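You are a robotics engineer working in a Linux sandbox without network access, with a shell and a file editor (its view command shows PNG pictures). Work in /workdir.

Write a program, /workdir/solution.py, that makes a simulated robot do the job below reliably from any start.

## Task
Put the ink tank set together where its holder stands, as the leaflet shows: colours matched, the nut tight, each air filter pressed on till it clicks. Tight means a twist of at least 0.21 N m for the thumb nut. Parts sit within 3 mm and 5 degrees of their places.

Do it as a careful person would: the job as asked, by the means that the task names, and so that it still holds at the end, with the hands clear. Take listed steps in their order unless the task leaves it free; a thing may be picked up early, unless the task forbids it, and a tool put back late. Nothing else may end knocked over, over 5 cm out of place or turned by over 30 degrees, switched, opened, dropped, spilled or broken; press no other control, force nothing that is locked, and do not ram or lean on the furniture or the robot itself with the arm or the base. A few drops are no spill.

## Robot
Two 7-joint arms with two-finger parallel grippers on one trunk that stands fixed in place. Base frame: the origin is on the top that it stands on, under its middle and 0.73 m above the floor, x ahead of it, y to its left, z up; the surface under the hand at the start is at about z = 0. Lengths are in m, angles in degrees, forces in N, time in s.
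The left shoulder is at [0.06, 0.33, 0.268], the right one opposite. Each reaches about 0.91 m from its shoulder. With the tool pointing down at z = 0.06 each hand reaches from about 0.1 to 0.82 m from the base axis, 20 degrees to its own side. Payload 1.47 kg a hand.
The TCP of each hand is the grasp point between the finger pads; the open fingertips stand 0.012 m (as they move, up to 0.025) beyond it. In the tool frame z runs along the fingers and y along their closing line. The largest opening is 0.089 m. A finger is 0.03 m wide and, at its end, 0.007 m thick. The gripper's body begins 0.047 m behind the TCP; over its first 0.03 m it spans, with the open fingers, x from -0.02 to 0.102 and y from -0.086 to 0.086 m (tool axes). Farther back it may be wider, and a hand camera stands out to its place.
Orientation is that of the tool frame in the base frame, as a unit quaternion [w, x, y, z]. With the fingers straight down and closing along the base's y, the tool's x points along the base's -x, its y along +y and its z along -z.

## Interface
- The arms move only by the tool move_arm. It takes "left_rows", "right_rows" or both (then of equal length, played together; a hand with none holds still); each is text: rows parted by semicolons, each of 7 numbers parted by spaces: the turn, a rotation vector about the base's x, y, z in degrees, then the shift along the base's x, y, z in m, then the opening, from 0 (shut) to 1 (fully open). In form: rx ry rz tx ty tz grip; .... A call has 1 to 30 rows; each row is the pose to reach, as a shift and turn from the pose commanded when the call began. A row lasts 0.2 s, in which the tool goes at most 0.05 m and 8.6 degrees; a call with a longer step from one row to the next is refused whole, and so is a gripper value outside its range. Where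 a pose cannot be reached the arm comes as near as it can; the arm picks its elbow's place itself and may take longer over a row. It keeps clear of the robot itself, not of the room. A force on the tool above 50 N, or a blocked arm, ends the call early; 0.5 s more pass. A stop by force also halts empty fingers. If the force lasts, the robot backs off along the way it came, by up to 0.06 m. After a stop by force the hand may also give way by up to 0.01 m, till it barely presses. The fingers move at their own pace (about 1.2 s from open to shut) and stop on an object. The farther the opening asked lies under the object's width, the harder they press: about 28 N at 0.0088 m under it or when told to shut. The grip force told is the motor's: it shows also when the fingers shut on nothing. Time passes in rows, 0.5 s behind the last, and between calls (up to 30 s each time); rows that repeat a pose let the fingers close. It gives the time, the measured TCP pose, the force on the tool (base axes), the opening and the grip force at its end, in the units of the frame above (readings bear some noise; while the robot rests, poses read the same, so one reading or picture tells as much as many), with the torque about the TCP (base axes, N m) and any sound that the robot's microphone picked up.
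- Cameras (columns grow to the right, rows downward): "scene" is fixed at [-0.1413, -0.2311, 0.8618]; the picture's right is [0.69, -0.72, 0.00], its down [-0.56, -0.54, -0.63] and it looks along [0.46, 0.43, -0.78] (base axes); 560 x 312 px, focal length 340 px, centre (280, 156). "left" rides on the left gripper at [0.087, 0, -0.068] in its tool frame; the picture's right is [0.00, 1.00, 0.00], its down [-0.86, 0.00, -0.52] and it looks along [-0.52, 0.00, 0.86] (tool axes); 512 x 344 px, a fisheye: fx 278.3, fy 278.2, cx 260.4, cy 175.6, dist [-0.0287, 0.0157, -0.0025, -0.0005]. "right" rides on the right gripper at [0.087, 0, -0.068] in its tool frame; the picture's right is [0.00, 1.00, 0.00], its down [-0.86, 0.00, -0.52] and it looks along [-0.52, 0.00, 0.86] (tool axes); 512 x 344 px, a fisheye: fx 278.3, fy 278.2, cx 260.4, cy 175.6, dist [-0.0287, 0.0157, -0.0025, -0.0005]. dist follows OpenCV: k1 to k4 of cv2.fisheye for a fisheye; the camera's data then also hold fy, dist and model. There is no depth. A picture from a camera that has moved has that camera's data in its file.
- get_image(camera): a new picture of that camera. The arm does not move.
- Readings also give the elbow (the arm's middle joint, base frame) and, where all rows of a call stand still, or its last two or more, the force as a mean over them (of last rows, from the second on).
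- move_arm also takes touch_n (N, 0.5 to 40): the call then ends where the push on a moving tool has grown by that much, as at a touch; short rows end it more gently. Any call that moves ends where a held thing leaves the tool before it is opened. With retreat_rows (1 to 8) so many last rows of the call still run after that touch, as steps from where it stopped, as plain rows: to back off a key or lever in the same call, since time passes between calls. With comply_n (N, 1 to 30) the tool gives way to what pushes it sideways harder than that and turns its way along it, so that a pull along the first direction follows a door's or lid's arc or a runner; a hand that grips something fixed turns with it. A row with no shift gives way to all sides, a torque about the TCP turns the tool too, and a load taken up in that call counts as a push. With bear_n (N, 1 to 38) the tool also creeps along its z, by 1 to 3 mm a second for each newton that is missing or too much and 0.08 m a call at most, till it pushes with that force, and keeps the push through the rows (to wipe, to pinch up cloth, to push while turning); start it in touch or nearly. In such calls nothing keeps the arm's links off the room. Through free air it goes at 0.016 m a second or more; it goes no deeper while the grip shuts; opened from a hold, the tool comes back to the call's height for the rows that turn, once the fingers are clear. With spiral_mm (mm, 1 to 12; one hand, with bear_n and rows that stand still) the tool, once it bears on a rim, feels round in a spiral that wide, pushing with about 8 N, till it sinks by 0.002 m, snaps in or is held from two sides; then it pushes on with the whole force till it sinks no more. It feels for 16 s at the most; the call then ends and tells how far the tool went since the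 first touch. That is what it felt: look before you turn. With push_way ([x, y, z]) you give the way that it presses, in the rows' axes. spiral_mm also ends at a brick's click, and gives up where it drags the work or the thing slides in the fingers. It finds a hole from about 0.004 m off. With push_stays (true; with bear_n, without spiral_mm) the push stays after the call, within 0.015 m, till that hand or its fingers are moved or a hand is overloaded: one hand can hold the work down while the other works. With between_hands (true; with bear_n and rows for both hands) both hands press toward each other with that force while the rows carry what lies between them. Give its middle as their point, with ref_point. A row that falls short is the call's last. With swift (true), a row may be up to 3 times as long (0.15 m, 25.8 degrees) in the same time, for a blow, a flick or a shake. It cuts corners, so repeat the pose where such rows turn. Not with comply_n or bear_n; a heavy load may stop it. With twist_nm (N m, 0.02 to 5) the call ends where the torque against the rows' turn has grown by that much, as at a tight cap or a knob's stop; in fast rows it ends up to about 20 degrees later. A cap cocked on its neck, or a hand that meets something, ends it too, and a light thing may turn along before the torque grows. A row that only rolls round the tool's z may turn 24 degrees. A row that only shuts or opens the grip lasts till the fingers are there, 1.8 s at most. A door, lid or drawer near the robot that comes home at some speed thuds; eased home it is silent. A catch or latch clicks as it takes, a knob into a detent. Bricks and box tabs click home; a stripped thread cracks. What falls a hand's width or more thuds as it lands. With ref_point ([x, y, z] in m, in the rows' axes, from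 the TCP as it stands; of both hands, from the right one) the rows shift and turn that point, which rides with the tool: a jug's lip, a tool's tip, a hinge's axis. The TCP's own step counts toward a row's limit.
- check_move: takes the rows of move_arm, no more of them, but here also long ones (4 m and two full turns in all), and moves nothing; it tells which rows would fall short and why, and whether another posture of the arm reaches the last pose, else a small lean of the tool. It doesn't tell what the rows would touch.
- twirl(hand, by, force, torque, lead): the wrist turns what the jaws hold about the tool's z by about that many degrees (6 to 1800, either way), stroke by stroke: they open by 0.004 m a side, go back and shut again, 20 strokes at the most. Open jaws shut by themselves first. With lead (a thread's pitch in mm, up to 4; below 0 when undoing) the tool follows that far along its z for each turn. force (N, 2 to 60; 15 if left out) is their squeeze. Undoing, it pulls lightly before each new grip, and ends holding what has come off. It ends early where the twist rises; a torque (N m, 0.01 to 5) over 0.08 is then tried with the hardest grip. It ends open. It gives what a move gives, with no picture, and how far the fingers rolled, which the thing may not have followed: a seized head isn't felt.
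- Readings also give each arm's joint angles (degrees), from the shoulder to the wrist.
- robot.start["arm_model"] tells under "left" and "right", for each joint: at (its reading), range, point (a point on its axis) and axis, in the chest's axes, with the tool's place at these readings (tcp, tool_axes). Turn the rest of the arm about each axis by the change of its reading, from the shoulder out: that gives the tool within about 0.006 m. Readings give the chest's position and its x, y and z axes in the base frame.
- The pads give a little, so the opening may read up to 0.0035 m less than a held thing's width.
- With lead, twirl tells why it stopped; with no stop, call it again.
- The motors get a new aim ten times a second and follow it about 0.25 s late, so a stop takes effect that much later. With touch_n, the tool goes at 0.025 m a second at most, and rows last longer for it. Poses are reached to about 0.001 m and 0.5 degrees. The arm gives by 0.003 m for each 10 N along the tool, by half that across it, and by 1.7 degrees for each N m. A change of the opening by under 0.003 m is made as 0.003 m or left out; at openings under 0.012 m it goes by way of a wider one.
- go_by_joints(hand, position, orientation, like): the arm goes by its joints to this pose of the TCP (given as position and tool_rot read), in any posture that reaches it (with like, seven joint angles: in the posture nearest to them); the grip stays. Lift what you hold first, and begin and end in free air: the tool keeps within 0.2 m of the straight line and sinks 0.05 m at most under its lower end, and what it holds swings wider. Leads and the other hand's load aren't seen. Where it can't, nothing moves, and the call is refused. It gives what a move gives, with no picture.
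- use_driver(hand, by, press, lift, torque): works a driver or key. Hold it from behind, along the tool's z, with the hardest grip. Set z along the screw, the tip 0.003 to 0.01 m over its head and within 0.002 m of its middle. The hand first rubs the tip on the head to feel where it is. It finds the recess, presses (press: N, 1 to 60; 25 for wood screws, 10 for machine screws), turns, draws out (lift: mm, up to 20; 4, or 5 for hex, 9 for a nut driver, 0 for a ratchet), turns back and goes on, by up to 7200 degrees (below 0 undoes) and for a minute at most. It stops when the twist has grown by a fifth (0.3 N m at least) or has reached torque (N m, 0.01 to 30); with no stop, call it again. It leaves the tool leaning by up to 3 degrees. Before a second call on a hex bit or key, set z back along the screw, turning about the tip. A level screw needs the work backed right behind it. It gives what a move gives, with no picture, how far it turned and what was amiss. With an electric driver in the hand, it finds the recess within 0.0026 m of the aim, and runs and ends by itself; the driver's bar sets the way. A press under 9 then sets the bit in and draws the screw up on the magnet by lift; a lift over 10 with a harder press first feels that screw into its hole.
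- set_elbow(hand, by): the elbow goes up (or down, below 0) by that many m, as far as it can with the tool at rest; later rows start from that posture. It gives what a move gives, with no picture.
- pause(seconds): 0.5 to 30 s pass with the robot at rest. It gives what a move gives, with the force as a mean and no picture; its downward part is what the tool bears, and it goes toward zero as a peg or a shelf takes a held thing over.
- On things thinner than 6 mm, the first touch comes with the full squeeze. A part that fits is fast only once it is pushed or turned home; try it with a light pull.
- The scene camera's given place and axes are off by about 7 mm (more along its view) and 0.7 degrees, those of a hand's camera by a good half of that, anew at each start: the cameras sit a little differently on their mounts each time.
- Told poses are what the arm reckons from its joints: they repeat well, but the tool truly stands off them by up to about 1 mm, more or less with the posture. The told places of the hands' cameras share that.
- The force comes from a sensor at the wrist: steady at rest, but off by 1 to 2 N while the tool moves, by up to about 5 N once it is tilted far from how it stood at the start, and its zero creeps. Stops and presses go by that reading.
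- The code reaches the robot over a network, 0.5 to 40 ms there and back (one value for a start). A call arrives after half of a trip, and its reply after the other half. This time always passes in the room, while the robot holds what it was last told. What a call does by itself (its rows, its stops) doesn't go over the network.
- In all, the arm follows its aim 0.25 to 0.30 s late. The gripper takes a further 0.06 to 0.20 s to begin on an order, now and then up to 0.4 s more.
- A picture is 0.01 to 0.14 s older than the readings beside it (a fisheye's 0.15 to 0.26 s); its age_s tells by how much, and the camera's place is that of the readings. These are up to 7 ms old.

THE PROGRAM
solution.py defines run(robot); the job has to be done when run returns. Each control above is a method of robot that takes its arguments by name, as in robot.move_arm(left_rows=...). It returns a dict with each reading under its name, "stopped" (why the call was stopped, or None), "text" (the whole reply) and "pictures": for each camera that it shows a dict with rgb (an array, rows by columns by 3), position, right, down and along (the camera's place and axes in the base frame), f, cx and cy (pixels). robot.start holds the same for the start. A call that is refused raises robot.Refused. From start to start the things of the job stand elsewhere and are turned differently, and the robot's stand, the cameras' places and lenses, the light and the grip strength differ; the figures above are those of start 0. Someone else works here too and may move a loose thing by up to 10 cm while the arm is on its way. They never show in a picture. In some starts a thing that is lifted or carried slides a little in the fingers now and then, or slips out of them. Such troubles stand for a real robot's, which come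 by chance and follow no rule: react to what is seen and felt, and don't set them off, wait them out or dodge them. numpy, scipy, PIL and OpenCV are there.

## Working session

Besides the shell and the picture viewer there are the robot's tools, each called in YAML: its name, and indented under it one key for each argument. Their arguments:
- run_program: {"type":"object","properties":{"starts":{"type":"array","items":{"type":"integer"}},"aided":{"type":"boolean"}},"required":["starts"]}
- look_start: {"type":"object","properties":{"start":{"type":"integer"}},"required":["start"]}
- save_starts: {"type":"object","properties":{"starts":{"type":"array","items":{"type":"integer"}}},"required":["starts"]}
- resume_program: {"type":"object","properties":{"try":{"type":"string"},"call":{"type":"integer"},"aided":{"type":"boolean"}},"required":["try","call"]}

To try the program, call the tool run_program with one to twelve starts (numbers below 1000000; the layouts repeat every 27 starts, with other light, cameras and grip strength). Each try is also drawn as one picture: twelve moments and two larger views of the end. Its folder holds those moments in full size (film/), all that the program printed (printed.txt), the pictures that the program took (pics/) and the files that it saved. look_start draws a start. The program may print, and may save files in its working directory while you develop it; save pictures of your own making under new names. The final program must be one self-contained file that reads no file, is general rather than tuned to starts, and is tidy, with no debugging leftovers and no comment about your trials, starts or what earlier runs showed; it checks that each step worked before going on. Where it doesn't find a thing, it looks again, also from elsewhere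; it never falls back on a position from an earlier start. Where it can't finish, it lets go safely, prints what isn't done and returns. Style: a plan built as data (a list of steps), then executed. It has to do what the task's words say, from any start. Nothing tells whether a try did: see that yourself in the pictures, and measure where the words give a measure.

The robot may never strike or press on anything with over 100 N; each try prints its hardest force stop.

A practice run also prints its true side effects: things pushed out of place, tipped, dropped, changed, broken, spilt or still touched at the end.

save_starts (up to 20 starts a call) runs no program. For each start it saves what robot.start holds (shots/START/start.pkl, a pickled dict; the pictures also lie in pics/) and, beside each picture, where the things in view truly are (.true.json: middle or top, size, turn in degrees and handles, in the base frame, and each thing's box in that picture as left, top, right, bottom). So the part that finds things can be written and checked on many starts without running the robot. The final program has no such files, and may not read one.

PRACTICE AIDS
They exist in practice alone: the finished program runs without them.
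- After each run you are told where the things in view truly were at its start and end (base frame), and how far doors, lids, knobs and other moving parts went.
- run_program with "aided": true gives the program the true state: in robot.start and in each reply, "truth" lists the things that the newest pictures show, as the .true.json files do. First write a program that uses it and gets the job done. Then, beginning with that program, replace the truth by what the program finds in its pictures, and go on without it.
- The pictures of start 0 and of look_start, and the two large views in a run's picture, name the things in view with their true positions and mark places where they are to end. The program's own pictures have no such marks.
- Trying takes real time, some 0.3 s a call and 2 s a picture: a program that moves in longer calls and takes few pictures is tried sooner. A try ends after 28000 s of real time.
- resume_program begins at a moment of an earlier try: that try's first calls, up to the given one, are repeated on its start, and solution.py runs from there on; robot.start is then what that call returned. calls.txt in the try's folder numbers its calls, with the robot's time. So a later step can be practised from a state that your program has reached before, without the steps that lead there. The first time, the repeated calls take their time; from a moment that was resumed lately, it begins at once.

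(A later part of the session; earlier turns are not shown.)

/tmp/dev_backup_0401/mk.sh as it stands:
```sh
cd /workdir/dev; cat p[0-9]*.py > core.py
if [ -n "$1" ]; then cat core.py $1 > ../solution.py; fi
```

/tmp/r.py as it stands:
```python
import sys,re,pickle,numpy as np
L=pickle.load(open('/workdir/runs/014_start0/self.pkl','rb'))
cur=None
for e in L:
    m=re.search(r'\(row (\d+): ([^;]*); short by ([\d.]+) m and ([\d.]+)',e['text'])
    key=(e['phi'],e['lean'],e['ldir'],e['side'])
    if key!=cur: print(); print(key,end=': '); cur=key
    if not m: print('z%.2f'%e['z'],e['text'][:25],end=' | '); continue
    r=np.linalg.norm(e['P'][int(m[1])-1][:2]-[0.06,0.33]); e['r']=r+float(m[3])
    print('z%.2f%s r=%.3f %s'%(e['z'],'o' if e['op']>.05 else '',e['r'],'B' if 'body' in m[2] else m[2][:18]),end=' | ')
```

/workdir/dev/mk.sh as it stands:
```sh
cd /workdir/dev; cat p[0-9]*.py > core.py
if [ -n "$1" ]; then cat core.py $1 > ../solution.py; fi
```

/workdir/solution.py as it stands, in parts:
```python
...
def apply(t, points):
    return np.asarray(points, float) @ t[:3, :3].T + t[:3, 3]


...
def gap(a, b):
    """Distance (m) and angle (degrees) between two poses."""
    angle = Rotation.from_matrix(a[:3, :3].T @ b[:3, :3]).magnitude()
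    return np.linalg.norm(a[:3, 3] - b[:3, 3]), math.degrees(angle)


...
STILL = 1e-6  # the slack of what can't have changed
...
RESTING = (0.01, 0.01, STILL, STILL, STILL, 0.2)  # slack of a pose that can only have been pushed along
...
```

```bash
cd /workdir/dev; cp core.py ../solution.py; cat replay.py; ls -la ../runs/*/calls.pkl | awk '{print $5,$9}' | tail -33 | tr '\n' ' '
```

```text
"""replay.py RUNDIR [module.py]: rerun a program against calls.pkl; saves /tmp/st_<run>.pkl with the state at each look."""
import sys,os,pickle,cv2,types,copy,numpy as np
def loadcalls(d):
    L=[]; f=open(d+'/calls.pkl','rb')
    while True:
        try: n,kw,o=pickle.load(f)
        except EOFError: break
        if isinstance(o,dict):
            o['pictures']={c:dict(p,rgb=cv2.imdecode(p['rgb'],1)) for c,p in o['pictures'].items()}
        L.append((n,kw,o))
    return L
class Done(BaseException): pass
class Fake:
    class Refused(Exception): pass
    def __init__(s,L): s.L=L; s.start=L[0][2]; s.k=1
    def __getattr__(s,name):
        def f(**kw):
            if s.k>=len(s.L): raise Done('out of calls')
            n,k2,o=s.L[s.k]
            if n!=name: raise Done(f'diverged at {s.k}: {name} vs {n}')
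            s.k+=1
            if isinstance(o,str): raise s.Refused(o)
            return o
        return f
if __name__=='__main__':
    d=os.path.abspath(sys.argv[1].rstrip('/')); src=sys.argv[2] if len(sys.argv)>2 else d+'/solution.py'
    text=open(src).read(); tag=os.path.basename(d)
    os.makedirs('/tmp/rp_'+tag,exist_ok=True); L=loadcalls(d); os.chdir('/tmp/rp_'+tag)
    m=types.ModuleType('sol'); sys.modules['sol']=m; exec(compile(text,src,'exec'),m.__dict__)
    S=[]; J=[]
    oi=m.Job.__init__
    def init(s,*a): oi(s,*a); J.append(s)
    m.Job.__init__=init
    ol=m.Arm.look; fake=Fake(L)
    def look(s,*a,**k):
        before=None if s.held is None else s.held.copy()
        v=ol(s,*a,**k); j=J[0]
        S.append(dict(n=len(S)+1,call=fake.k-1,hand=s.hand,tool=s.tool.copy(),opening=s.opening,error=s.lens.error.copy(),white=s.lens.white.copy(),
            load=s.load and s.load.name,before=before,held=None if s.held is None else s.held.copy(),
            things={n:None if t.at is None else t.at.copy() for n,t in j.things.items()},fitted=[t.name for t in j.fitted],inks=j.inks,
            board=j.room.board and (j.room.board[0].high,j.room.board[1])))
        return v
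    m.Arm.look=look
    try: m.run(fake)
    except Done as e: print('replay:',e)
    pickle.dump(S,open(f'/tmp/st_{tag}.pkl','wb')); print(len(S),'looks')
    import resource; print('peak MB',resource.getrusage(resource.RUSAGE_SELF).ru_maxrss//1024)
40346953 ../runs/013_start29/calls.pkl 37602375 ../runs/013_start31/calls.pkl 40749299 ../runs/013_start33/calls.pkl 4044831 ../runs/013_start38/calls.pkl 32173114 ../runs/013_start40/calls.pkl 27617265 ../runs/013_start43/calls.pkl 19263997 ../runs/013_start44/calls.pkl 32053886 ../runs/015_start28/calls.pkl 39664819 ../runs/015_start32/calls.pkl 28583358 ../runs/015_start38/calls.pkl 30517892 ../runs/015_start44/calls.pkl 35887140 ../runs/015_start47/calls.pkl 31896334 ../runs/015_start50/calls.pkl 36982717 ../runs/015_start51/calls.pkl 14242046 ../runs/016_start49/calls.pkl 37113713 ../runs/017_start80/calls.pkl 2778921 ../runs/018_start58/calls.pkl 10353679 ../runs/019_start58/calls.pkl 12428522 ../runs/020_start58/calls.pkl 28124662 ../runs/021_start106/calls.pkl 25485560 ../runs/021_start81/calls.pkl 34168371 ../runs/021_start87/calls.pkl 30740226 ../runs/021_start88/calls.pkl 34927934 ../runs/021_start97/calls.pkl 33374961 ../runs/022_start100/calls.pkl 30650088 ../runs/022_start108/calls.pkl 34605950 ../runs/022_start113/calls.pkl 38061534 ../runs/023_start110/calls.pkl 11862504 ../runs/024_start118/calls.pkl 32619102 ../runs/029_start174/calls.pkl 38102735 ../runs/029_start187/calls.pkl 13693656 ../runs/033_start203/calls.pkl 3765091 ../runs/034_start203/calls.pkl 
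```

```bash
cd /workdir/dev; cat > /tmp/extra.py <<'E'

_r0=refine
def refine(shape,at,views,slack,*a,**k):
    r=_r0(shape,at,views,slack,*a,**k)
    if slack is RESTING and shape.radius<0.03:
        u=_r0(shape,at,views,RESTING[:5]+(STILL,),*a,**k)
        print('CMP r%.3f up %.2f old %.2f spin %4.1f new %.2f dpos %.1f'%(shape.radius,at[2,2],r[1],gap(r[0],at)[1],u[1],1000*math.dist(apply(u[0],shape.middle),apply(r[0],shape.middle))),flush=True)
    return r
E
for r in 029_start174 029_start187 021_start87 021_start88; do cat ../runs/$r/solution.py /tmp/extra.py > /tmp/s_$r.py; done
export OMP_NUM_THREADS=1
(for r in 029_start174 021_start87; do timeout 270 python3 replay.py ../runs/$r /tmp/s_$r.py > /tmp/o_$r.txt 2>&1; done) &
(for r in 029_start187 021_start88; do timeout 270 python3 replay.py ../runs/$r /tmp/s_$r.py > /tmp/o_$r.txt 2>&1; done); wait; cat /tmp/o_0*.txt | cut -c1-100
```

```text
CMP r0.025 up 1.00 old 0.89 spin  5.1 new 0.89 dpos 0.0
CMP r0.025 up 1.00 old 0.92 spin  0.0 new 0.89 dpos 0.0
CMP r0.025 up 1.00 old 0.72 spin  2.7 new 0.74 dpos 0.1
CMP r0.025 up 1.00 old 0.77 spin  2.8 new 0.75 dpos 0.1
CMP r0.018 up 0.00 old 0.84 spin  0.7 new 0.81 dpos 0.0
CMP r0.018 up 0.00 old 0.79 spin  1.7 new 0.80 dpos 0.2
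CMP r0.018 up 1.00 old 0.94 spin  4.8 new 0.92 dpos 0.0
CMP r0.018 up 1.00 old 0.98 spin  2.8 new 0.99 dpos 0.0
CMP r0.018 up 1.00 old 0.98 spin  5.2 new 0.99 dpos 0.0
CMP r0.018 up 1.00 old 0.96 spin  3.6 new 0.98 dpos 0.0
CMP r0.018 up 1.00 old 0.90 spin  0.0 new 0.90 dpos 0.0
CMP r0.018 up 1.00 old 0.89 spin  1.1 new 0.89 dpos 0.0
CMP r0.018 up 1.00 old 0.99 spin  0.0 new 0.99 dpos 0.0
CMP r0.018 up 1.00 old 0.98 spin  0.0 new 0.98 dpos 0.0
The set is put together.
126 looks
peak MB 453
CMP r0.025 up 1.00 old 0.79 spin  1.1 new 0.81 dpos 0.0
CMP r0.025 up 1.00 old 0.78 spin  3.3 new 0.77 dpos 0.0
CMP r0.018 up 1.00 old 0.99 spin  0.0 new 0.99 dpos 0.0
CMP r0.018 up 1.00 old 0.89 spin  3.1 new 0.89 dpos 0.0
CMP r0.018 up 1.00 old 0.97 spin  4.6 new 0.97 dpos 0.0
CMP r0.018 up 1.00 old 0.83 spin  0.7 new 0.86 dpos 0.0
CMP r0.018 up 0.00 old 0.98 spin  1.6 new 0.95 dpos 0.1
CMP r0.018 up 0.00 old 0.84 spin  2.0 new 0.86 dpos 0.1
CMP r0.018 up 1.00 old 0.99 spin  0.0 new 0.99 dpos 0.0
CMP r0.018 up 1.00 old 0.90 spin  0.1 new 0.90 dpos 0.0
CMP r0.018 up 1.00 old 1.00 spin  0.0 new 1.00 dpos 0.0
CMP r0.018 up 1.00 old 1.00 spin  0.2 new 1.00 dpos 0.0
The set is put together.
106 looks
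peak MB 332
put the magenta tank into its pocket: the magenta tank slipped out of the fingers
put the magenta tank into its pocket: the magenta tank slipped out of the fingers
CMP r0.025 up 1.00 old 0.83 spin  2.2 new 0.81 dpos 0.0
CMP r0.025 up 1.00 old 0.83 spin  3.2 new 0.83 dpos 0.0
CMP r0.018 up 1.00 old 0.90 spin  0.0 new 0.90 dpos 0.0
CMP r0.018 up 1.00 old 0.87 spin  3.0 new 0.85 dpos 0.0
CMP r0.018 up 1.00 old 0.97 spin  0.0 new 0.97 dpos 0.0
CMP r0.018 up 1.00 old 1.00 spin  0.0 new 1.00 dpos 0.0
CMP r0.018 up 1.00 old 1.00 spin  2.5 new 1.00 dpos 0.0
CMP r0.018 up 1.00 old 0.97 spin  2.1 new 0.97 dpos 0.0
CMP r0.018 up 1.00 old 1.00 spin  2.5 new 1.00 dpos 0.0
CMP r0.018 up 1.00 old 1.00 spin  1.6 new 0.98 dpos 0.0
The set is put together.
134 looks
peak MB 348
put the magenta tank into its pocket: the yellow tank is no longer where it was
put the magenta tank into its pocket: the yellow tank is no longer where it was
lay the clamp bar over the tanks: the clamp bar slipped out of the fingers
CMP r0.025 up 1.00 old 0.98 spin  4.4 new 0.97 dpos 0.0
CMP r0.025 up 1.00 old 0.97 spin  1.7 new 0.97 dpos 0.0
put the thumb nut on the stud: the thumb nut slipped out of the fingers
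CMP r0.025 up -1.00 old 0.98 spin  0.6 new 0.96 dpos 0.0
CMP r0.025 up -1.00 old 0.81 spin  3.0 new 0.81 dpos 0.0
CMP r0.025 up 0.00 old 0.98 spin  0.7 new 0.98 dpos 0.1
CMP r0.025 up -0.00 old 0.95 spin  0.5 new 0.95 dpos 0.1
CMP r0.025 up 1.00 old 0.77 spin  1.1 new 0.78 dpos 0.0
CMP r0.025 up 1.00 old 0.75 spin  0.0 new 0.75 dpos 0.0
CMP r0.018 up 1.00 old 0.98 spin  0.0 new 0.98 dpos 0.0
CMP r0.018 up 1.00 old 1.00 spin  0.0 new 1.00 dpos 0.0
CMP r0.018 up 1.00 old 0.99 spin  4.5 new 0.98 dpos 0.0
CMP r0.018 up 1.00 old 0.98 spin  0.1 new 0.97 dpos 0.0
CMP r0.018 up 1.00 old 0.98 spin  0.2 new 0.98 dpos 0.0
CMP r0.018 up 1.00 old 0.94 spin  0.0 new 0.93 dpos 0.0
CMP r0.018 up 1.00 old 0.96 spin  0.0 new 0.96 dpos 0.0
CMP r0.018 up 1.00 old 0.95 spin  0.2 new 0.95 dpos 0.0
The set is put together.
156 looks
peak MB 438
```

```bash
cd /workdir; sh dev/mk.sh; cp dev/core.py solution.py; cp solution.py dev/final_035.py; python3 -m py_compile solution.py; md5sum solution.py; awk 'length>120' solution.py; grep -n "open(\|pickle\|import os\|print(" solution.py; python3 -m pyflakes solution.py 2>&1 | head
```

```text
8beb9a547a311e25ed9986caaf6bae57  solution.py
2028:            print(f"{step.title}: {trouble}")
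2042:    print("Not done: " + "; ".join(step.title for step in undone) if undone else "The set is put together.")
python3.13: No module named pyflakes
```

run_program:
  starts: [216,218,222,224,229,230,231,233,239,240]

```text
start 216: the program ran to its end; ended at 981 s after 567 calls; force stops 0; side effects: none; picture: runs/035_start216/film.png
truly, at the start (base frame, m): cyan ink tank middle [0.392, 0.107, 0.059], turned -162.0 degrees; magenta ink tank middle [0.319, 0.479, 0.059], turned 83.0 degrees; yellow ink tank middle [0.398, 0.495, 0.059], turned 32.0 degrees; black ink tank middle [0.305, 0.611, 0.017], turned 105.0 degrees; clamp bar middle [0.232, -0.065, 0.026], turned -90.0 degrees; cyan air filter middle [0.29, -0.129, 0.02], turned 146.0 degrees; magenta air filter middle [0.373, 0.196, 0.02], turned -94.0 degrees; yellow air filter middle [0.296, -0.035, 0.02], turned -148.0 degrees; black air filter middle [0.419, -0.152, 0.02], turned 17.0 degrees; thumb nut middle [0.305, 0.01, 0.023], turned 180.0 degrees; blue project board middle [0.355, 0.175, 0.011], turned -90.0 degrees; tank holder middle [0.262, 0.175, 0.064], turned -90.0 degrees; leaflet middle [0.635, 0.175, 0.133], turned -90.0 degrees
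truly, at the end (base frame, m): cyan ink tank middle [0.271, 0.253, 0.067], turned -90.0 degrees; magenta ink tank middle [0.271, 0.211, 0.067], turned -90.0 degrees; yellow ink tank middle [0.271, 0.139, 0.067], turned -90.0 degrees; black ink tank middle [0.271, 0.096, 0.067], turned -90.0 degrees; clamp bar middle [0.261, 0.174, 0.102], turned -90.0 degrees; cyan air filter middle [0.261, 0.253, 0.12], turned 73.0 degrees; magenta air filter middle [0.261, 0.211, 0.12], turned 58.0 degrees; yellow air filter middle [0.261, 0.139, 0.12], turned 149.0 degrees; black air filter middle [0.26, 0.096, 0.12], turned 22.0 degrees; thumb nut middle [0.26, 0.175, 0.121], turned -2.0 degrees; box of coloured card middle [-0.005, -0.63, 0.039], turned 180.0 degrees
put the yellow tank into its pocket: the yellow tank slipped out of the fingers
put the black tank into its pocket: the black tank is no longer where it was
The set is put together.

start 218: the program ran to its end; ended at 924 s after 529 calls; force stops 0; side effects: none; picture: runs/035_start218/film.png
truly, at the start (base frame, m): cyan ink tank middle [0.465, 0.312, 0.059], turned -137.0 degrees; magenta ink tank middle [0.225, 0.404, 0.059], turned -31.0 degrees; yellow ink tank middle [0.451, 0.54, 0.059], turned 169.0 degrees; black ink tank middle [0.137, 0.408, 0.05], turned 131.0 degrees; clamp bar middle [0.232, -0.065, 0.026], turned -90.0 degrees; cyan air filter middle [0.17, -0.109, 0.011], turned -111.0 degrees; magenta air filter middle [0.448, 0.107, 0.02], turned 114.0 degrees; yellow air filter middle [0.13, 0.053, 0.011], turned 101.0 degrees; black air filter middle [0.446, -0.072, 0.02], turned -151.0 degrees; thumb nut middle [0.17, -0.008, 0.014], turned 50.0 degrees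; leaflet middle [0.643, 0.152, 0.133], turned -90.0 degrees; blue project board middle [0.355, 0.175, 0.011], turned -90.0 degrees; tank holder middle [0.262, 0.175, 0.064], turned -90.0 degrees
truly, at the end (base frame, m): cyan ink tank middle [0.27, 0.253, 0.067], turned -90.0 degrees; magenta ink tank middle [0.27, 0.211, 0.067], turned -90.0 degrees; yellow ink tank middle [0.27, 0.138, 0.067], turned -90.0 degrees; black ink tank middle [0.27, 0.096, 0.067], turned -90.0 degrees; clamp bar middle [0.26, 0.174, 0.102], turned -91.0 degrees; cyan air filter middle [0.26, 0.253, 0.12], turned -16.0 degrees; magenta air filter middle [0.26, 0.211, 0.12], turned -60.0 degrees; yellow air filter middle [0.26, 0.138, 0.12], turned -155.0 degrees; black air filter middle [0.26, 0.096, 0.12], turned -151.0 degrees; thumb nut middle [0.26, 0.175, 0.121], turned 126.0 degrees; box of coloured card middle [-0.005, -0.63, 0.039], turned 180.0 degrees
put the magenta filter on its tank: the fingers didn't shut on the magenta filter
The set is put together.

start 222: the program ran to its end; ended at 1039 s after 578 calls; force stops 0; side effects: none; picture: runs/035_start222/film.png
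truly, at the start (base frame, m): cyan ink tank middle [0.419, 0.163, 0.059], turned 0.0 degrees; magenta ink tank middle [0.137, 0.474, 0.05], turned -177.0 degrees; yellow ink tank middle [0.357, 0.438, 0.059], turned -141.0 degrees; black ink tank middle [0.189, 0.366, 0.059], turned 18.0 degrees; clamp bar middle [0.232, -0.065, 0.026], turned -90.0 degrees; cyan air filter middle [0.279, -0.255, 0.01], turned -33.0 degrees; magenta air filter middle [0.406, 0.097, 0.02], turned -28.0 degrees; yellow air filter middle [0.128, 0.094, 0.011], turned 121.0 degrees; black air filter middle [0.363, -0.173, 0.02], turned 147.0 degrees; thumb nut middle [0.119, 0.154, 0.014], turned -71.0 degrees; leaflet middle [0.637, 0.16, 0.133], turned -89.0 degrees; blue project board middle [0.355, 0.175, 0.011], turned -90.0 degrees; tank holder middle [0.262, 0.175, 0.064], turned -90.0 degrees
truly, at the end (base frame, m): cyan ink tank middle [0.27, 0.252, 0.067], turned -90.0 degrees; magenta ink tank middle [0.271, 0.211, 0.067], turned -90.0 degrees; yellow ink tank middle [0.269, 0.139, 0.067], turned -90.0 degrees; black ink tank middle [0.27, 0.096, 0.067], turned -90.0 degrees; clamp bar middle [0.26, 0.175, 0.102], turned -90.0 degrees; cyan air filter middle [0.26, 0.253, 0.12], turned 51.0 degrees; magenta air filter middle [0.261, 0.211, 0.12], turned -28.0 degrees; yellow air filter middle [0.259, 0.139, 0.12], turned -65.0 degrees; black air filter middle [0.26, 0.097, 0.12], turned 152.0 degrees; thumb nut middle [0.26, 0.175, 0.121], turned -100.0 degrees; box of coloured card middle [-0.005, -0.63, 0.039], turned -180.0 degrees
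The set is put together.

start 224: the program ran to its end; ended at 889 s after 502 calls; force stops 0; side effects: none; picture: runs/035_start224/film.png
truly, at the start (base frame, m): cyan ink tank middle [0.363, 0.34, 0.059], turned 12.0 degrees; magenta ink tank middle [0.287, 0.507, 0.059], turned -82.0 degrees; yellow ink tank middle [0.399, 0.473, 0.059], turned 79.0 degrees; black ink tank middle [0.32, 0.423, 0.059], turned 107.0 degrees; clamp bar middle [0.232, -0.065, 0.026], turned -90.0 degrees; cyan air filter middle [0.319, -0.182, 0.02], turned -95.0 degrees; magenta air filter middle [0.384, 0.275, 0.02], turned 67.0 degrees; yellow air filter middle [0.124, -0.008, 0.011], turned -106.0 degrees; black air filter middle [0.407, -0.099, 0.02], turned -115.0 degrees; thumb nut middle [0.166, -0.054, 0.015], turned 90.0 degrees; blue project board middle [0.355, 0.175, 0.011], turned -90.0 degrees; tank holder middle [0.262, 0.175, 0.064], turned -90.0 degrees; leaflet middle [0.64, 0.174, 0.133], turned -91.0 degrees
truly, at the end (base frame, m): cyan ink tank middle [0.271, 0.252, 0.067], turned -91.0 degrees; magenta ink tank middle [0.27, 0.21, 0.067], turned -91.0 degrees; yellow ink tank middle [0.269, 0.139, 0.067], turned -91.0 degrees; black ink tank middle [0.268, 0.096, 0.067], turned -91.0 degrees; clamp bar middle [0.259, 0.175, 0.102], turned 89.0 degrees; cyan air filter middle [0.261, 0.253, 0.12], turned -94.0 degrees; magenta air filter middle [0.26, 0.21, 0.12], turned -111.0 degrees; yellow air filter middle [0.259, 0.139, 0.12], turned 120.0 degrees; black air filter middle [0.258, 0.096, 0.12], turned -115.0 degrees; thumb nut middle [0.259, 0.175, 0.121], turned -158.0 degrees; box of coloured card middle [-0.005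, -0.63, 0.039], turned 180.0 degrees
The set is put together.

start 229: the program ran to its end; ended at 1068 s after 589 calls; force stops 0; side effects: none; picture: runs/035_start229/film.png
truly, at the start (base frame, m): cyan ink tank middle [0.427, 0.126, 0.059], turned 59.0 degrees; magenta ink tank middle [0.219, 0.358, 0.059], turned 179.0 degrees; yellow ink tank middle [0.42, 0.489, 0.059], turned -171.0 degrees; black ink tank middle [0.251, 0.516, 0.059], turned -121.0 degrees; clamp bar middle [0.232, -0.065, 0.026], turned -90.0 degrees; cyan air filter middle [0.305, -0.115, 0.02], turned 180.0 degrees; magenta air filter middle [0.341, 0.107, 0.02], turned -135.0 degrees; yellow air filter middle [0.143, -0.036, 0.01], turned 176.0 degrees; black air filter middle [0.426, -0.053, 0.02], turned -72.0 degrees; thumb nut middle [0.11, 0.235, 0.014], turned 82.0 degrees; blue project board middle [0.355, 0.175, 0.011], turned -90.0 degrees; tank holder middle [0.262, 0.175, 0.064], turned -90.0 degrees; leaflet middle [0.643, 0.133, 0.133], turned -90.0 degrees
truly, at the end (base frame, m): cyan ink tank middle [0.27, 0.253, 0.067], turned -90.0 degrees; magenta ink tank middle [0.27, 0.211, 0.067], turned -90.0 degrees; yellow ink tank middle [0.27, 0.139, 0.067], turned -90.0 degrees; black ink tank middle [0.27, 0.097, 0.067], turned -90.0 degrees; clamp bar middle [0.261, 0.174, 0.102], turned 89.0 degrees; cyan air filter middle [0.26, 0.253, 0.12], turned -65.0 degrees; magenta air filter middle [0.26, 0.211, 0.12], turned -32.0 degrees; yellow air filter middle [0.26, 0.139, 0.12], turned 136.0 degrees; black air filter middle [0.26, 0.097, 0.12], turned -72.0 degrees; thumb nut middle [0.26, 0.175, 0.121], turned 72.0 degrees;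 box of coloured card middle [-0.005, -0.63, 0.039], turned 180.0 degrees
The set is put together.

start 230: the program ran to its end; ended at 1151 s after 656 calls; force stops 0; side effects: none; picture: runs/035_start230/film.png
truly, at the start (base frame, m): cyan ink tank middle [0.412, 0.301, 0.059], turned -167.0 degrees; magenta ink tank middle [0.12, 0.462, 0.017], turned -126.0 degrees; yellow ink tank middle [0.361, 0.431, 0.059], turned 7.0 degrees; black ink tank middle [0.161, 0.369, 0.05], turned 18.0 degrees; clamp bar middle [0.232, -0.065, 0.026], turned -90.0 degrees; cyan air filter middle [0.315, -0.181, 0.02], turned -147.0 degrees; magenta air filter middle [0.404, 0.073, 0.02], turned 25.0 degrees; yellow air filter middle [0.19, 0.188, 0.02], turned 157.0 degrees; black air filter middle [0.416, -0.082, 0.02], turned 127.0 degrees; thumb nut middle [0.149, 0.034, 0.014], turned -98.0 degrees; leaflet middle [0.635, 0.175, 0.133], turned -90.0 degrees; blue project board middle [0.355, 0.175, 0.011], turned -90.0 degrees; tank holder middle [0.262, 0.175, 0.064], turned -90.0 degrees
truly, at the end (base frame, m): cyan ink tank middle [0.27, 0.253, 0.067], turned -91.0 degrees; magenta ink tank middle [0.27, 0.211, 0.067], turned -91.0 degrees; yellow ink tank middle [0.27, 0.14, 0.067], turned -91.0 degrees; black ink tank middle [0.269, 0.097, 0.067], turned -91.0 degrees; clamp bar middle [0.26, 0.175, 0.102], turned 89.0 degrees; cyan air filter middle [0.26, 0.253, 0.12], turned -135.0 degrees; magenta air filter middle [0.26, 0.211, 0.12], turned 27.0 degrees; yellow air filter middle [0.26, 0.14, 0.12], turned 56.0 degrees; black air filter middle [0.259, 0.097, 0.12], turned 125.0 degrees; thumb nut middle [0.26, 0.175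, 0.121], turned -8.0 degrees; box of coloured card middle [-0.005, -0.63, 0.039], turned -180.0 degrees
put the yellow tank into its pocket: the yellow tank slipped out of the fingers
The set is put together.

start 231: the program ran to its end; ended at 861 s after 488 calls; force stops 0; side effects: none; picture: runs/035_start231/film.png
truly, at the start (base frame, m): cyan ink tank middle [0.358, 0.115, 0.059], turned 108.0 degrees; magenta ink tank middle [0.304, 0.518, 0.059], turned -49.0 degrees; yellow ink tank middle [0.448, 0.446, 0.059], turned 123.0 degrees; black ink tank middle [0.168, 0.428, 0.056], turned -56.0 degrees; clamp bar middle [0.232, -0.065, 0.026], turned -90.0 degrees; cyan air filter middle [0.305, -0.115, 0.02], turned 180.0 degrees; magenta air filter middle [0.449, -0.046, 0.02], turned 43.0 degrees; yellow air filter middle [0.108, 0.108, 0.011], turned -91.0 degrees; black air filter middle [0.338, -0.157, 0.02], turned 125.0 degrees; thumb nut middle [0.104, 0.026, 0.014], turned -23.0 degrees; tank holder middle [0.262, 0.175, 0.064], turned -90.0 degrees; blue project board middle [0.355, 0.175, 0.011], turned -90.0 degrees
truly, at the end (base frame, m): cyan ink tank middle [0.27, 0.253, 0.067], turned -91.0 degrees; magenta ink tank middle [0.27, 0.211, 0.067], turned -90.0 degrees; yellow ink tank middle [0.27, 0.139, 0.067], turned -90.0 degrees; black ink tank middle [0.27, 0.097, 0.067], turned -91.0 degrees; clamp bar middle [0.259, 0.175, 0.102], turned 90.0 degrees; cyan air filter middle [0.26, 0.253, 0.12], turned -178.0 degrees; magenta air filter middle [0.26, 0.211, 0.12], turned 46.0 degrees; yellow air filter middle [0.26, 0.139, 0.12], turned 63.0 degrees; black air filter middle [0.26, 0.097, 0.12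], turned 129.0 degrees; thumb nut middle [0.26, 0.175, 0.121], turned -168.0 degrees; box of coloured card middle [-0.005, -0.63, 0.039], turned 180.0 degrees
The set is put together.

start 233: the program ran to its end; ended at 1016 s after 555 calls; force stops 0; side effects: none; picture: runs/035_start233/film.png
truly, at the start (base frame, m): cyan ink tank middle [0.351, 0.264, 0.059], turned 0.0 degrees; magenta ink tank middle [0.065, 0.439, 0.025], turned 99.0 degrees; yellow ink tank middle [0.315, 0.535, 0.059], turned 10.0 degrees; black ink tank middle [0.256, 0.541, 0.059], turned -167.0 degrees; clamp bar middle [0.182, -0.065, 0.026], turned -90.0 degrees; cyan air filter middle [0.095, -0.122, 0.011], turned 64.0 degrees; magenta air filter middle [0.404, 0.212, 0.02], turned 106.0 degrees; yellow air filter middle [0.096, 0.194, 0.011], turned 87.0 degrees; black air filter middle [0.326, -0.15, 0.02], turned -71.0 degrees; thumb nut middle [0.125, 0.045, 0.014], turned 157.0 degrees; leaflet middle [0.585, 0.175, 0.133], turned -90.0 degrees; blue project board middle [0.305, 0.175, 0.011], turned -90.0 degrees; tank holder middle [0.212, 0.175, 0.064], turned -90.0 degrees
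truly, at the end (base frame, m): cyan ink tank middle [0.221, 0.252, 0.067], turned -90.0 degrees; magenta ink tank middle [0.221, 0.211, 0.067], turned -90.0 degrees; yellow ink tank middle [0.22, 0.139, 0.067], turned -90.0 degrees; black ink tank middle [0.221, 0.096, 0.067], turned -90.0 degrees; clamp bar middle [0.211, 0.174, 0.102], turned 90.0 degrees; cyan air filter middle [0.211, 0.252, 0.12], turned 113.0 degrees; magenta air filter middle [0.211, 0.211, 0.12], turned -70.0 degrees; yellow air filter middle [0.21, 0.139, 0.12], turned -91.0 degrees; black air filter middle [0.211, 0.096, 0.12], turned -74.0 degrees; thumb nut middle [0.21, 0.175, 0.121], turned -117.0 degrees
The set is put together.

start 239: the program ran to its end; ended at 933 s after 522 calls; force stops 0; side effects: none; picture: runs/035_start239/film.png
truly, at the start (base frame, m): cyan ink tank middle [0.356, 0.311, 0.059], turned 19.0 degrees; magenta ink tank middle [0.204, 0.471, 0.059], turned -16.0 degrees; yellow ink tank middle [0.398, 0.609, 0.017], turned 59.0 degrees; black ink tank middle [0.109, 0.432, 0.05], turned 117.0 degrees; clamp bar middle [0.232, -0.065, 0.026], turned -90.0 degrees; cyan air filter middle [0.174, -0.128, 0.011], turned -94.0 degrees; magenta air filter middle [0.425, 0.114, 0.02], turned -114.0 degrees; yellow air filter middle [0.19, -0.027, 0.02], turned -41.0 degrees; black air filter middle [0.419, -0.106, 0.02], turned 80.0 degrees; thumb nut middle [0.306, -0.03, 0.023], turned -144.0 degrees; leaflet middle [0.635, 0.175, 0.133], turned -90.0 degrees; blue project board middle [0.355, 0.175, 0.011], turned -90.0 degrees; tank holder middle [0.262, 0.175, 0.064], turned -90.0 degrees
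truly, at the end (base frame, m): cyan ink tank middle [0.271, 0.252, 0.067], turned -90.0 degrees; magenta ink tank middle [0.271, 0.211, 0.067], turned -90.0 degrees; yellow ink tank middle [0.27, 0.139, 0.067], turned -90.0 degrees; black ink tank middle [0.271, 0.097, 0.067], turned -90.0 degrees; clamp bar middle [0.26, 0.175, 0.102], turned -90.0 degrees; cyan air filter middle [0.261, 0.252, 0.12], turned -5.0 degrees; magenta air filter middle [0.261, 0.21, 0.12], turned 64.0 degrees; yellow air filter middle [0.26, 0.138, 0.12], turned 18.0 degrees; black air filter middle [0.261, 0.097, 0.12], turned 78.0 degrees; thumb nut middle [0.26, 0.175, 0.121], turned 119.0 degrees; box of coloured card middle [-0.005, -0.63, 0.039], turned 180.0 degrees
The set is put together.

start 240: the program ran to its end; ended at 950 s after 515 calls; force stops 0; side effects: none; picture: runs/035_start240/film.png
truly, at the start (base frame, m): cyan ink tank middle [0.399, 0.222, 0.059], turned 16.0 degrees; magenta ink tank middle [0.239, 0.412, 0.059], turned -174.0 degrees; yellow ink tank middle [0.428, 0.463, 0.059], turned 160.0 degrees; black ink tank middle [0.118, 0.481, 0.017], turned -32.0 degrees; clamp bar middle [0.232, -0.065, 0.026], turned -90.0 degrees; cyan air filter middle [0.297, -0.139, 0.02], turned -4.0 degrees; magenta air filter middle [0.414, -0.024, 0.02], turned -11.0 degrees; yellow air filter middle [0.174, -0.027, 0.011], turned 75.0 degrees; black air filter middle [0.347, -0.149, 0.02], turned -115.0 degrees; thumb nut middle [0.127, 0.181, 0.014], turned 98.0 degrees; leaflet middle [0.642, 0.199, 0.133], turned -91.0 degrees; blue project board middle [0.355, 0.175, 0.011], turned -90.0 degrees; tank holder middle [0.262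, 0.175, 0.064], turned -90.0 degrees
truly, at the end (base frame, m): cyan ink tank middle [0.27, 0.253, 0.067], turned -90.0 degrees; magenta ink tank middle [0.27, 0.211, 0.067], turned -90.0 degrees; yellow ink tank middle [0.27, 0.139, 0.067], turned -91.0 degrees; black ink tank middle [0.27, 0.096, 0.067], turned -90.0 degrees; clamp bar middle [0.26, 0.174, 0.102], turned -90.0 degrees; cyan air filter middle [0.26, 0.253, 0.12], turned -61.0 degrees; magenta air filter middle [0.26, 0.211, 0.12], turned -14.0 degrees; yellow air filter middle [0.26, 0.139, 0.12], turned 164.0 degrees; black air filter middle [0.26, 0.096, 0.12], turned -89.0 degrees; thumb nut middle [0.26, 0.175, 0.121], turned 117.0 degrees; box of coloured card middle [-0.005, -0.63, 0.039], turned 180.0 degrees
The set is put together.
```

```bash
cd /workdir; python3 - <<'E'
import glob,cv2,numpy as np
ims=[]
for s in 216,218,222,224,229,230,231,233,239,240:
    P=sorted(glob.glob(f'runs/035_start{s}/pics/*.png'),key=lambda p:int(p.split('/')[-1].split('_')[0]))
    im=cv2.imread(P[-2])[50:290,110:410].copy(); cv2.putText(im,str(s),(5,20),0,.7,(0,0,255),2); ims.append(im)
cv2.imwrite('/tmp/final_sheet.png',np.vstack([np.hstack(ims[:5]),np.hstack(ims[5:])]))
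E
cmp solution.py runs/035_start216/solution.py && echo same; wc -l solution.py; grep -n "NUT_TORQUE\|NUT_TEST" solution.py; grep -n -i "trial\b\|start [0-9]\|layout\|debug\|truth\|todo\|earlier run" solution.py; grep -n "#" solution.py | grep -v "^[0-9]*: *# ----" | cut -c1-150 | sed 's/.*#/#/' | head -70
```

```text
same
2042 solution.py
312:NUT_TORQUE, NUT_TEST = 0.3, 0.25  # what the nut is tightened with, and what it then has to stand
1509:        options = {"torque": NUT_TORQUE, "force": 20} if turns > 0 else {"force": 40}
1955:                if turns > 0 and arm.stopped and arm.resists_twist(NUT_TEST):
586:        def misses(trial):
587:            return np.concatenate([m.misses(pivot @ nudge(trial) @ rest) for m in matches])
601:        def misses(trial):
602:            lens.error = trial[:6]
603:            return np.concatenate([m.misses(at @ nudge(trial[6:])) for m in matches])
# along the holder, from its stud
# ahead of a tank's middle
# what the nut is tightened with, and what it then has to stand
# the slack of what can't have changed
# the odds of a kind of slide, and its shifts aside, shifts down and swings to try
# the fingers, and what they hold
# shadows are warmer than black plastic
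# they hide nothing that lies between them
# only a tall part stays in over a long way
# the part of the table that is worked on
# and all of it, where a dropped part may roll
# slack of a pose that rests flat, and of one that may lean
# what tells it best from the ground
# its axes that may point up at rest
# the turns about its own z that leave it the same
# how high over the ground it may rest
# the lean from which it safely settles upright
# how often it has been looked for anew on suspicion
# where the robot lets no hand go
# what fingertips have to shun
# the holder, and the parts that stand loose
# the share of its telling paint that is there
# the share of its borders that is there
# between each pad and a part before the grip shuts
# the hand and its load travel above everything on the table
# clearances beyond this all count the same
# how far a part that is put down may be let fall where the fingers have no room
# how far a cornered part is drawn at a time
# of a pose with the fingers straight down and room all round
# the other arm's balls
# tool poses that turned out not to work
# the part's axis along which the fingers close
# of the point of the part that comes between the pads
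# whether the part can be fitted from this hold, with the fingers along its axis
# of that point from the part's middle line, along its y
# the part in the fingers, its pose there and its width
# the pose that it last set out for
# slack of a pose that can only have been pushed along
# and of a round part's on its end, whose turn no picture shows
# and of the holder's from one view to the next
# and of a part in its seat
# the strictness and the gain of each new search
# where the part first meets what it goes into or onto
# where it comes to rest till it is turned or pressed home
# the one at work
# since it last recovered
# it may only have slid in the fingers
# it can't be brought anywhere
# black hardly shows in deep shade
# the steps that have to have worked before it
```

View /tmp/final_sheet.png

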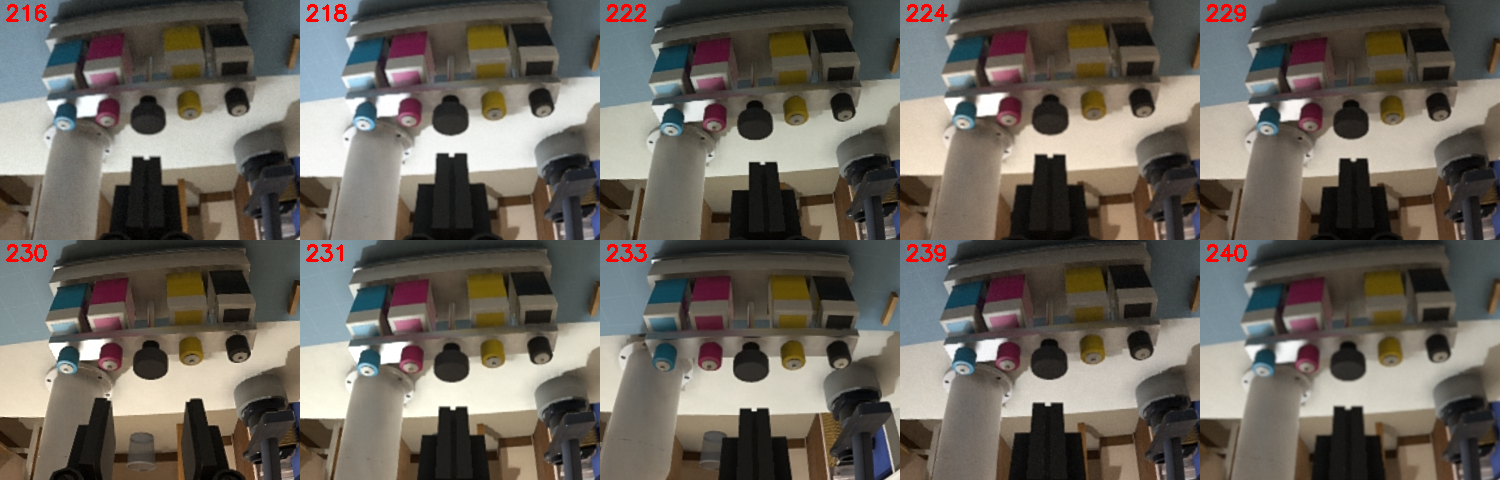

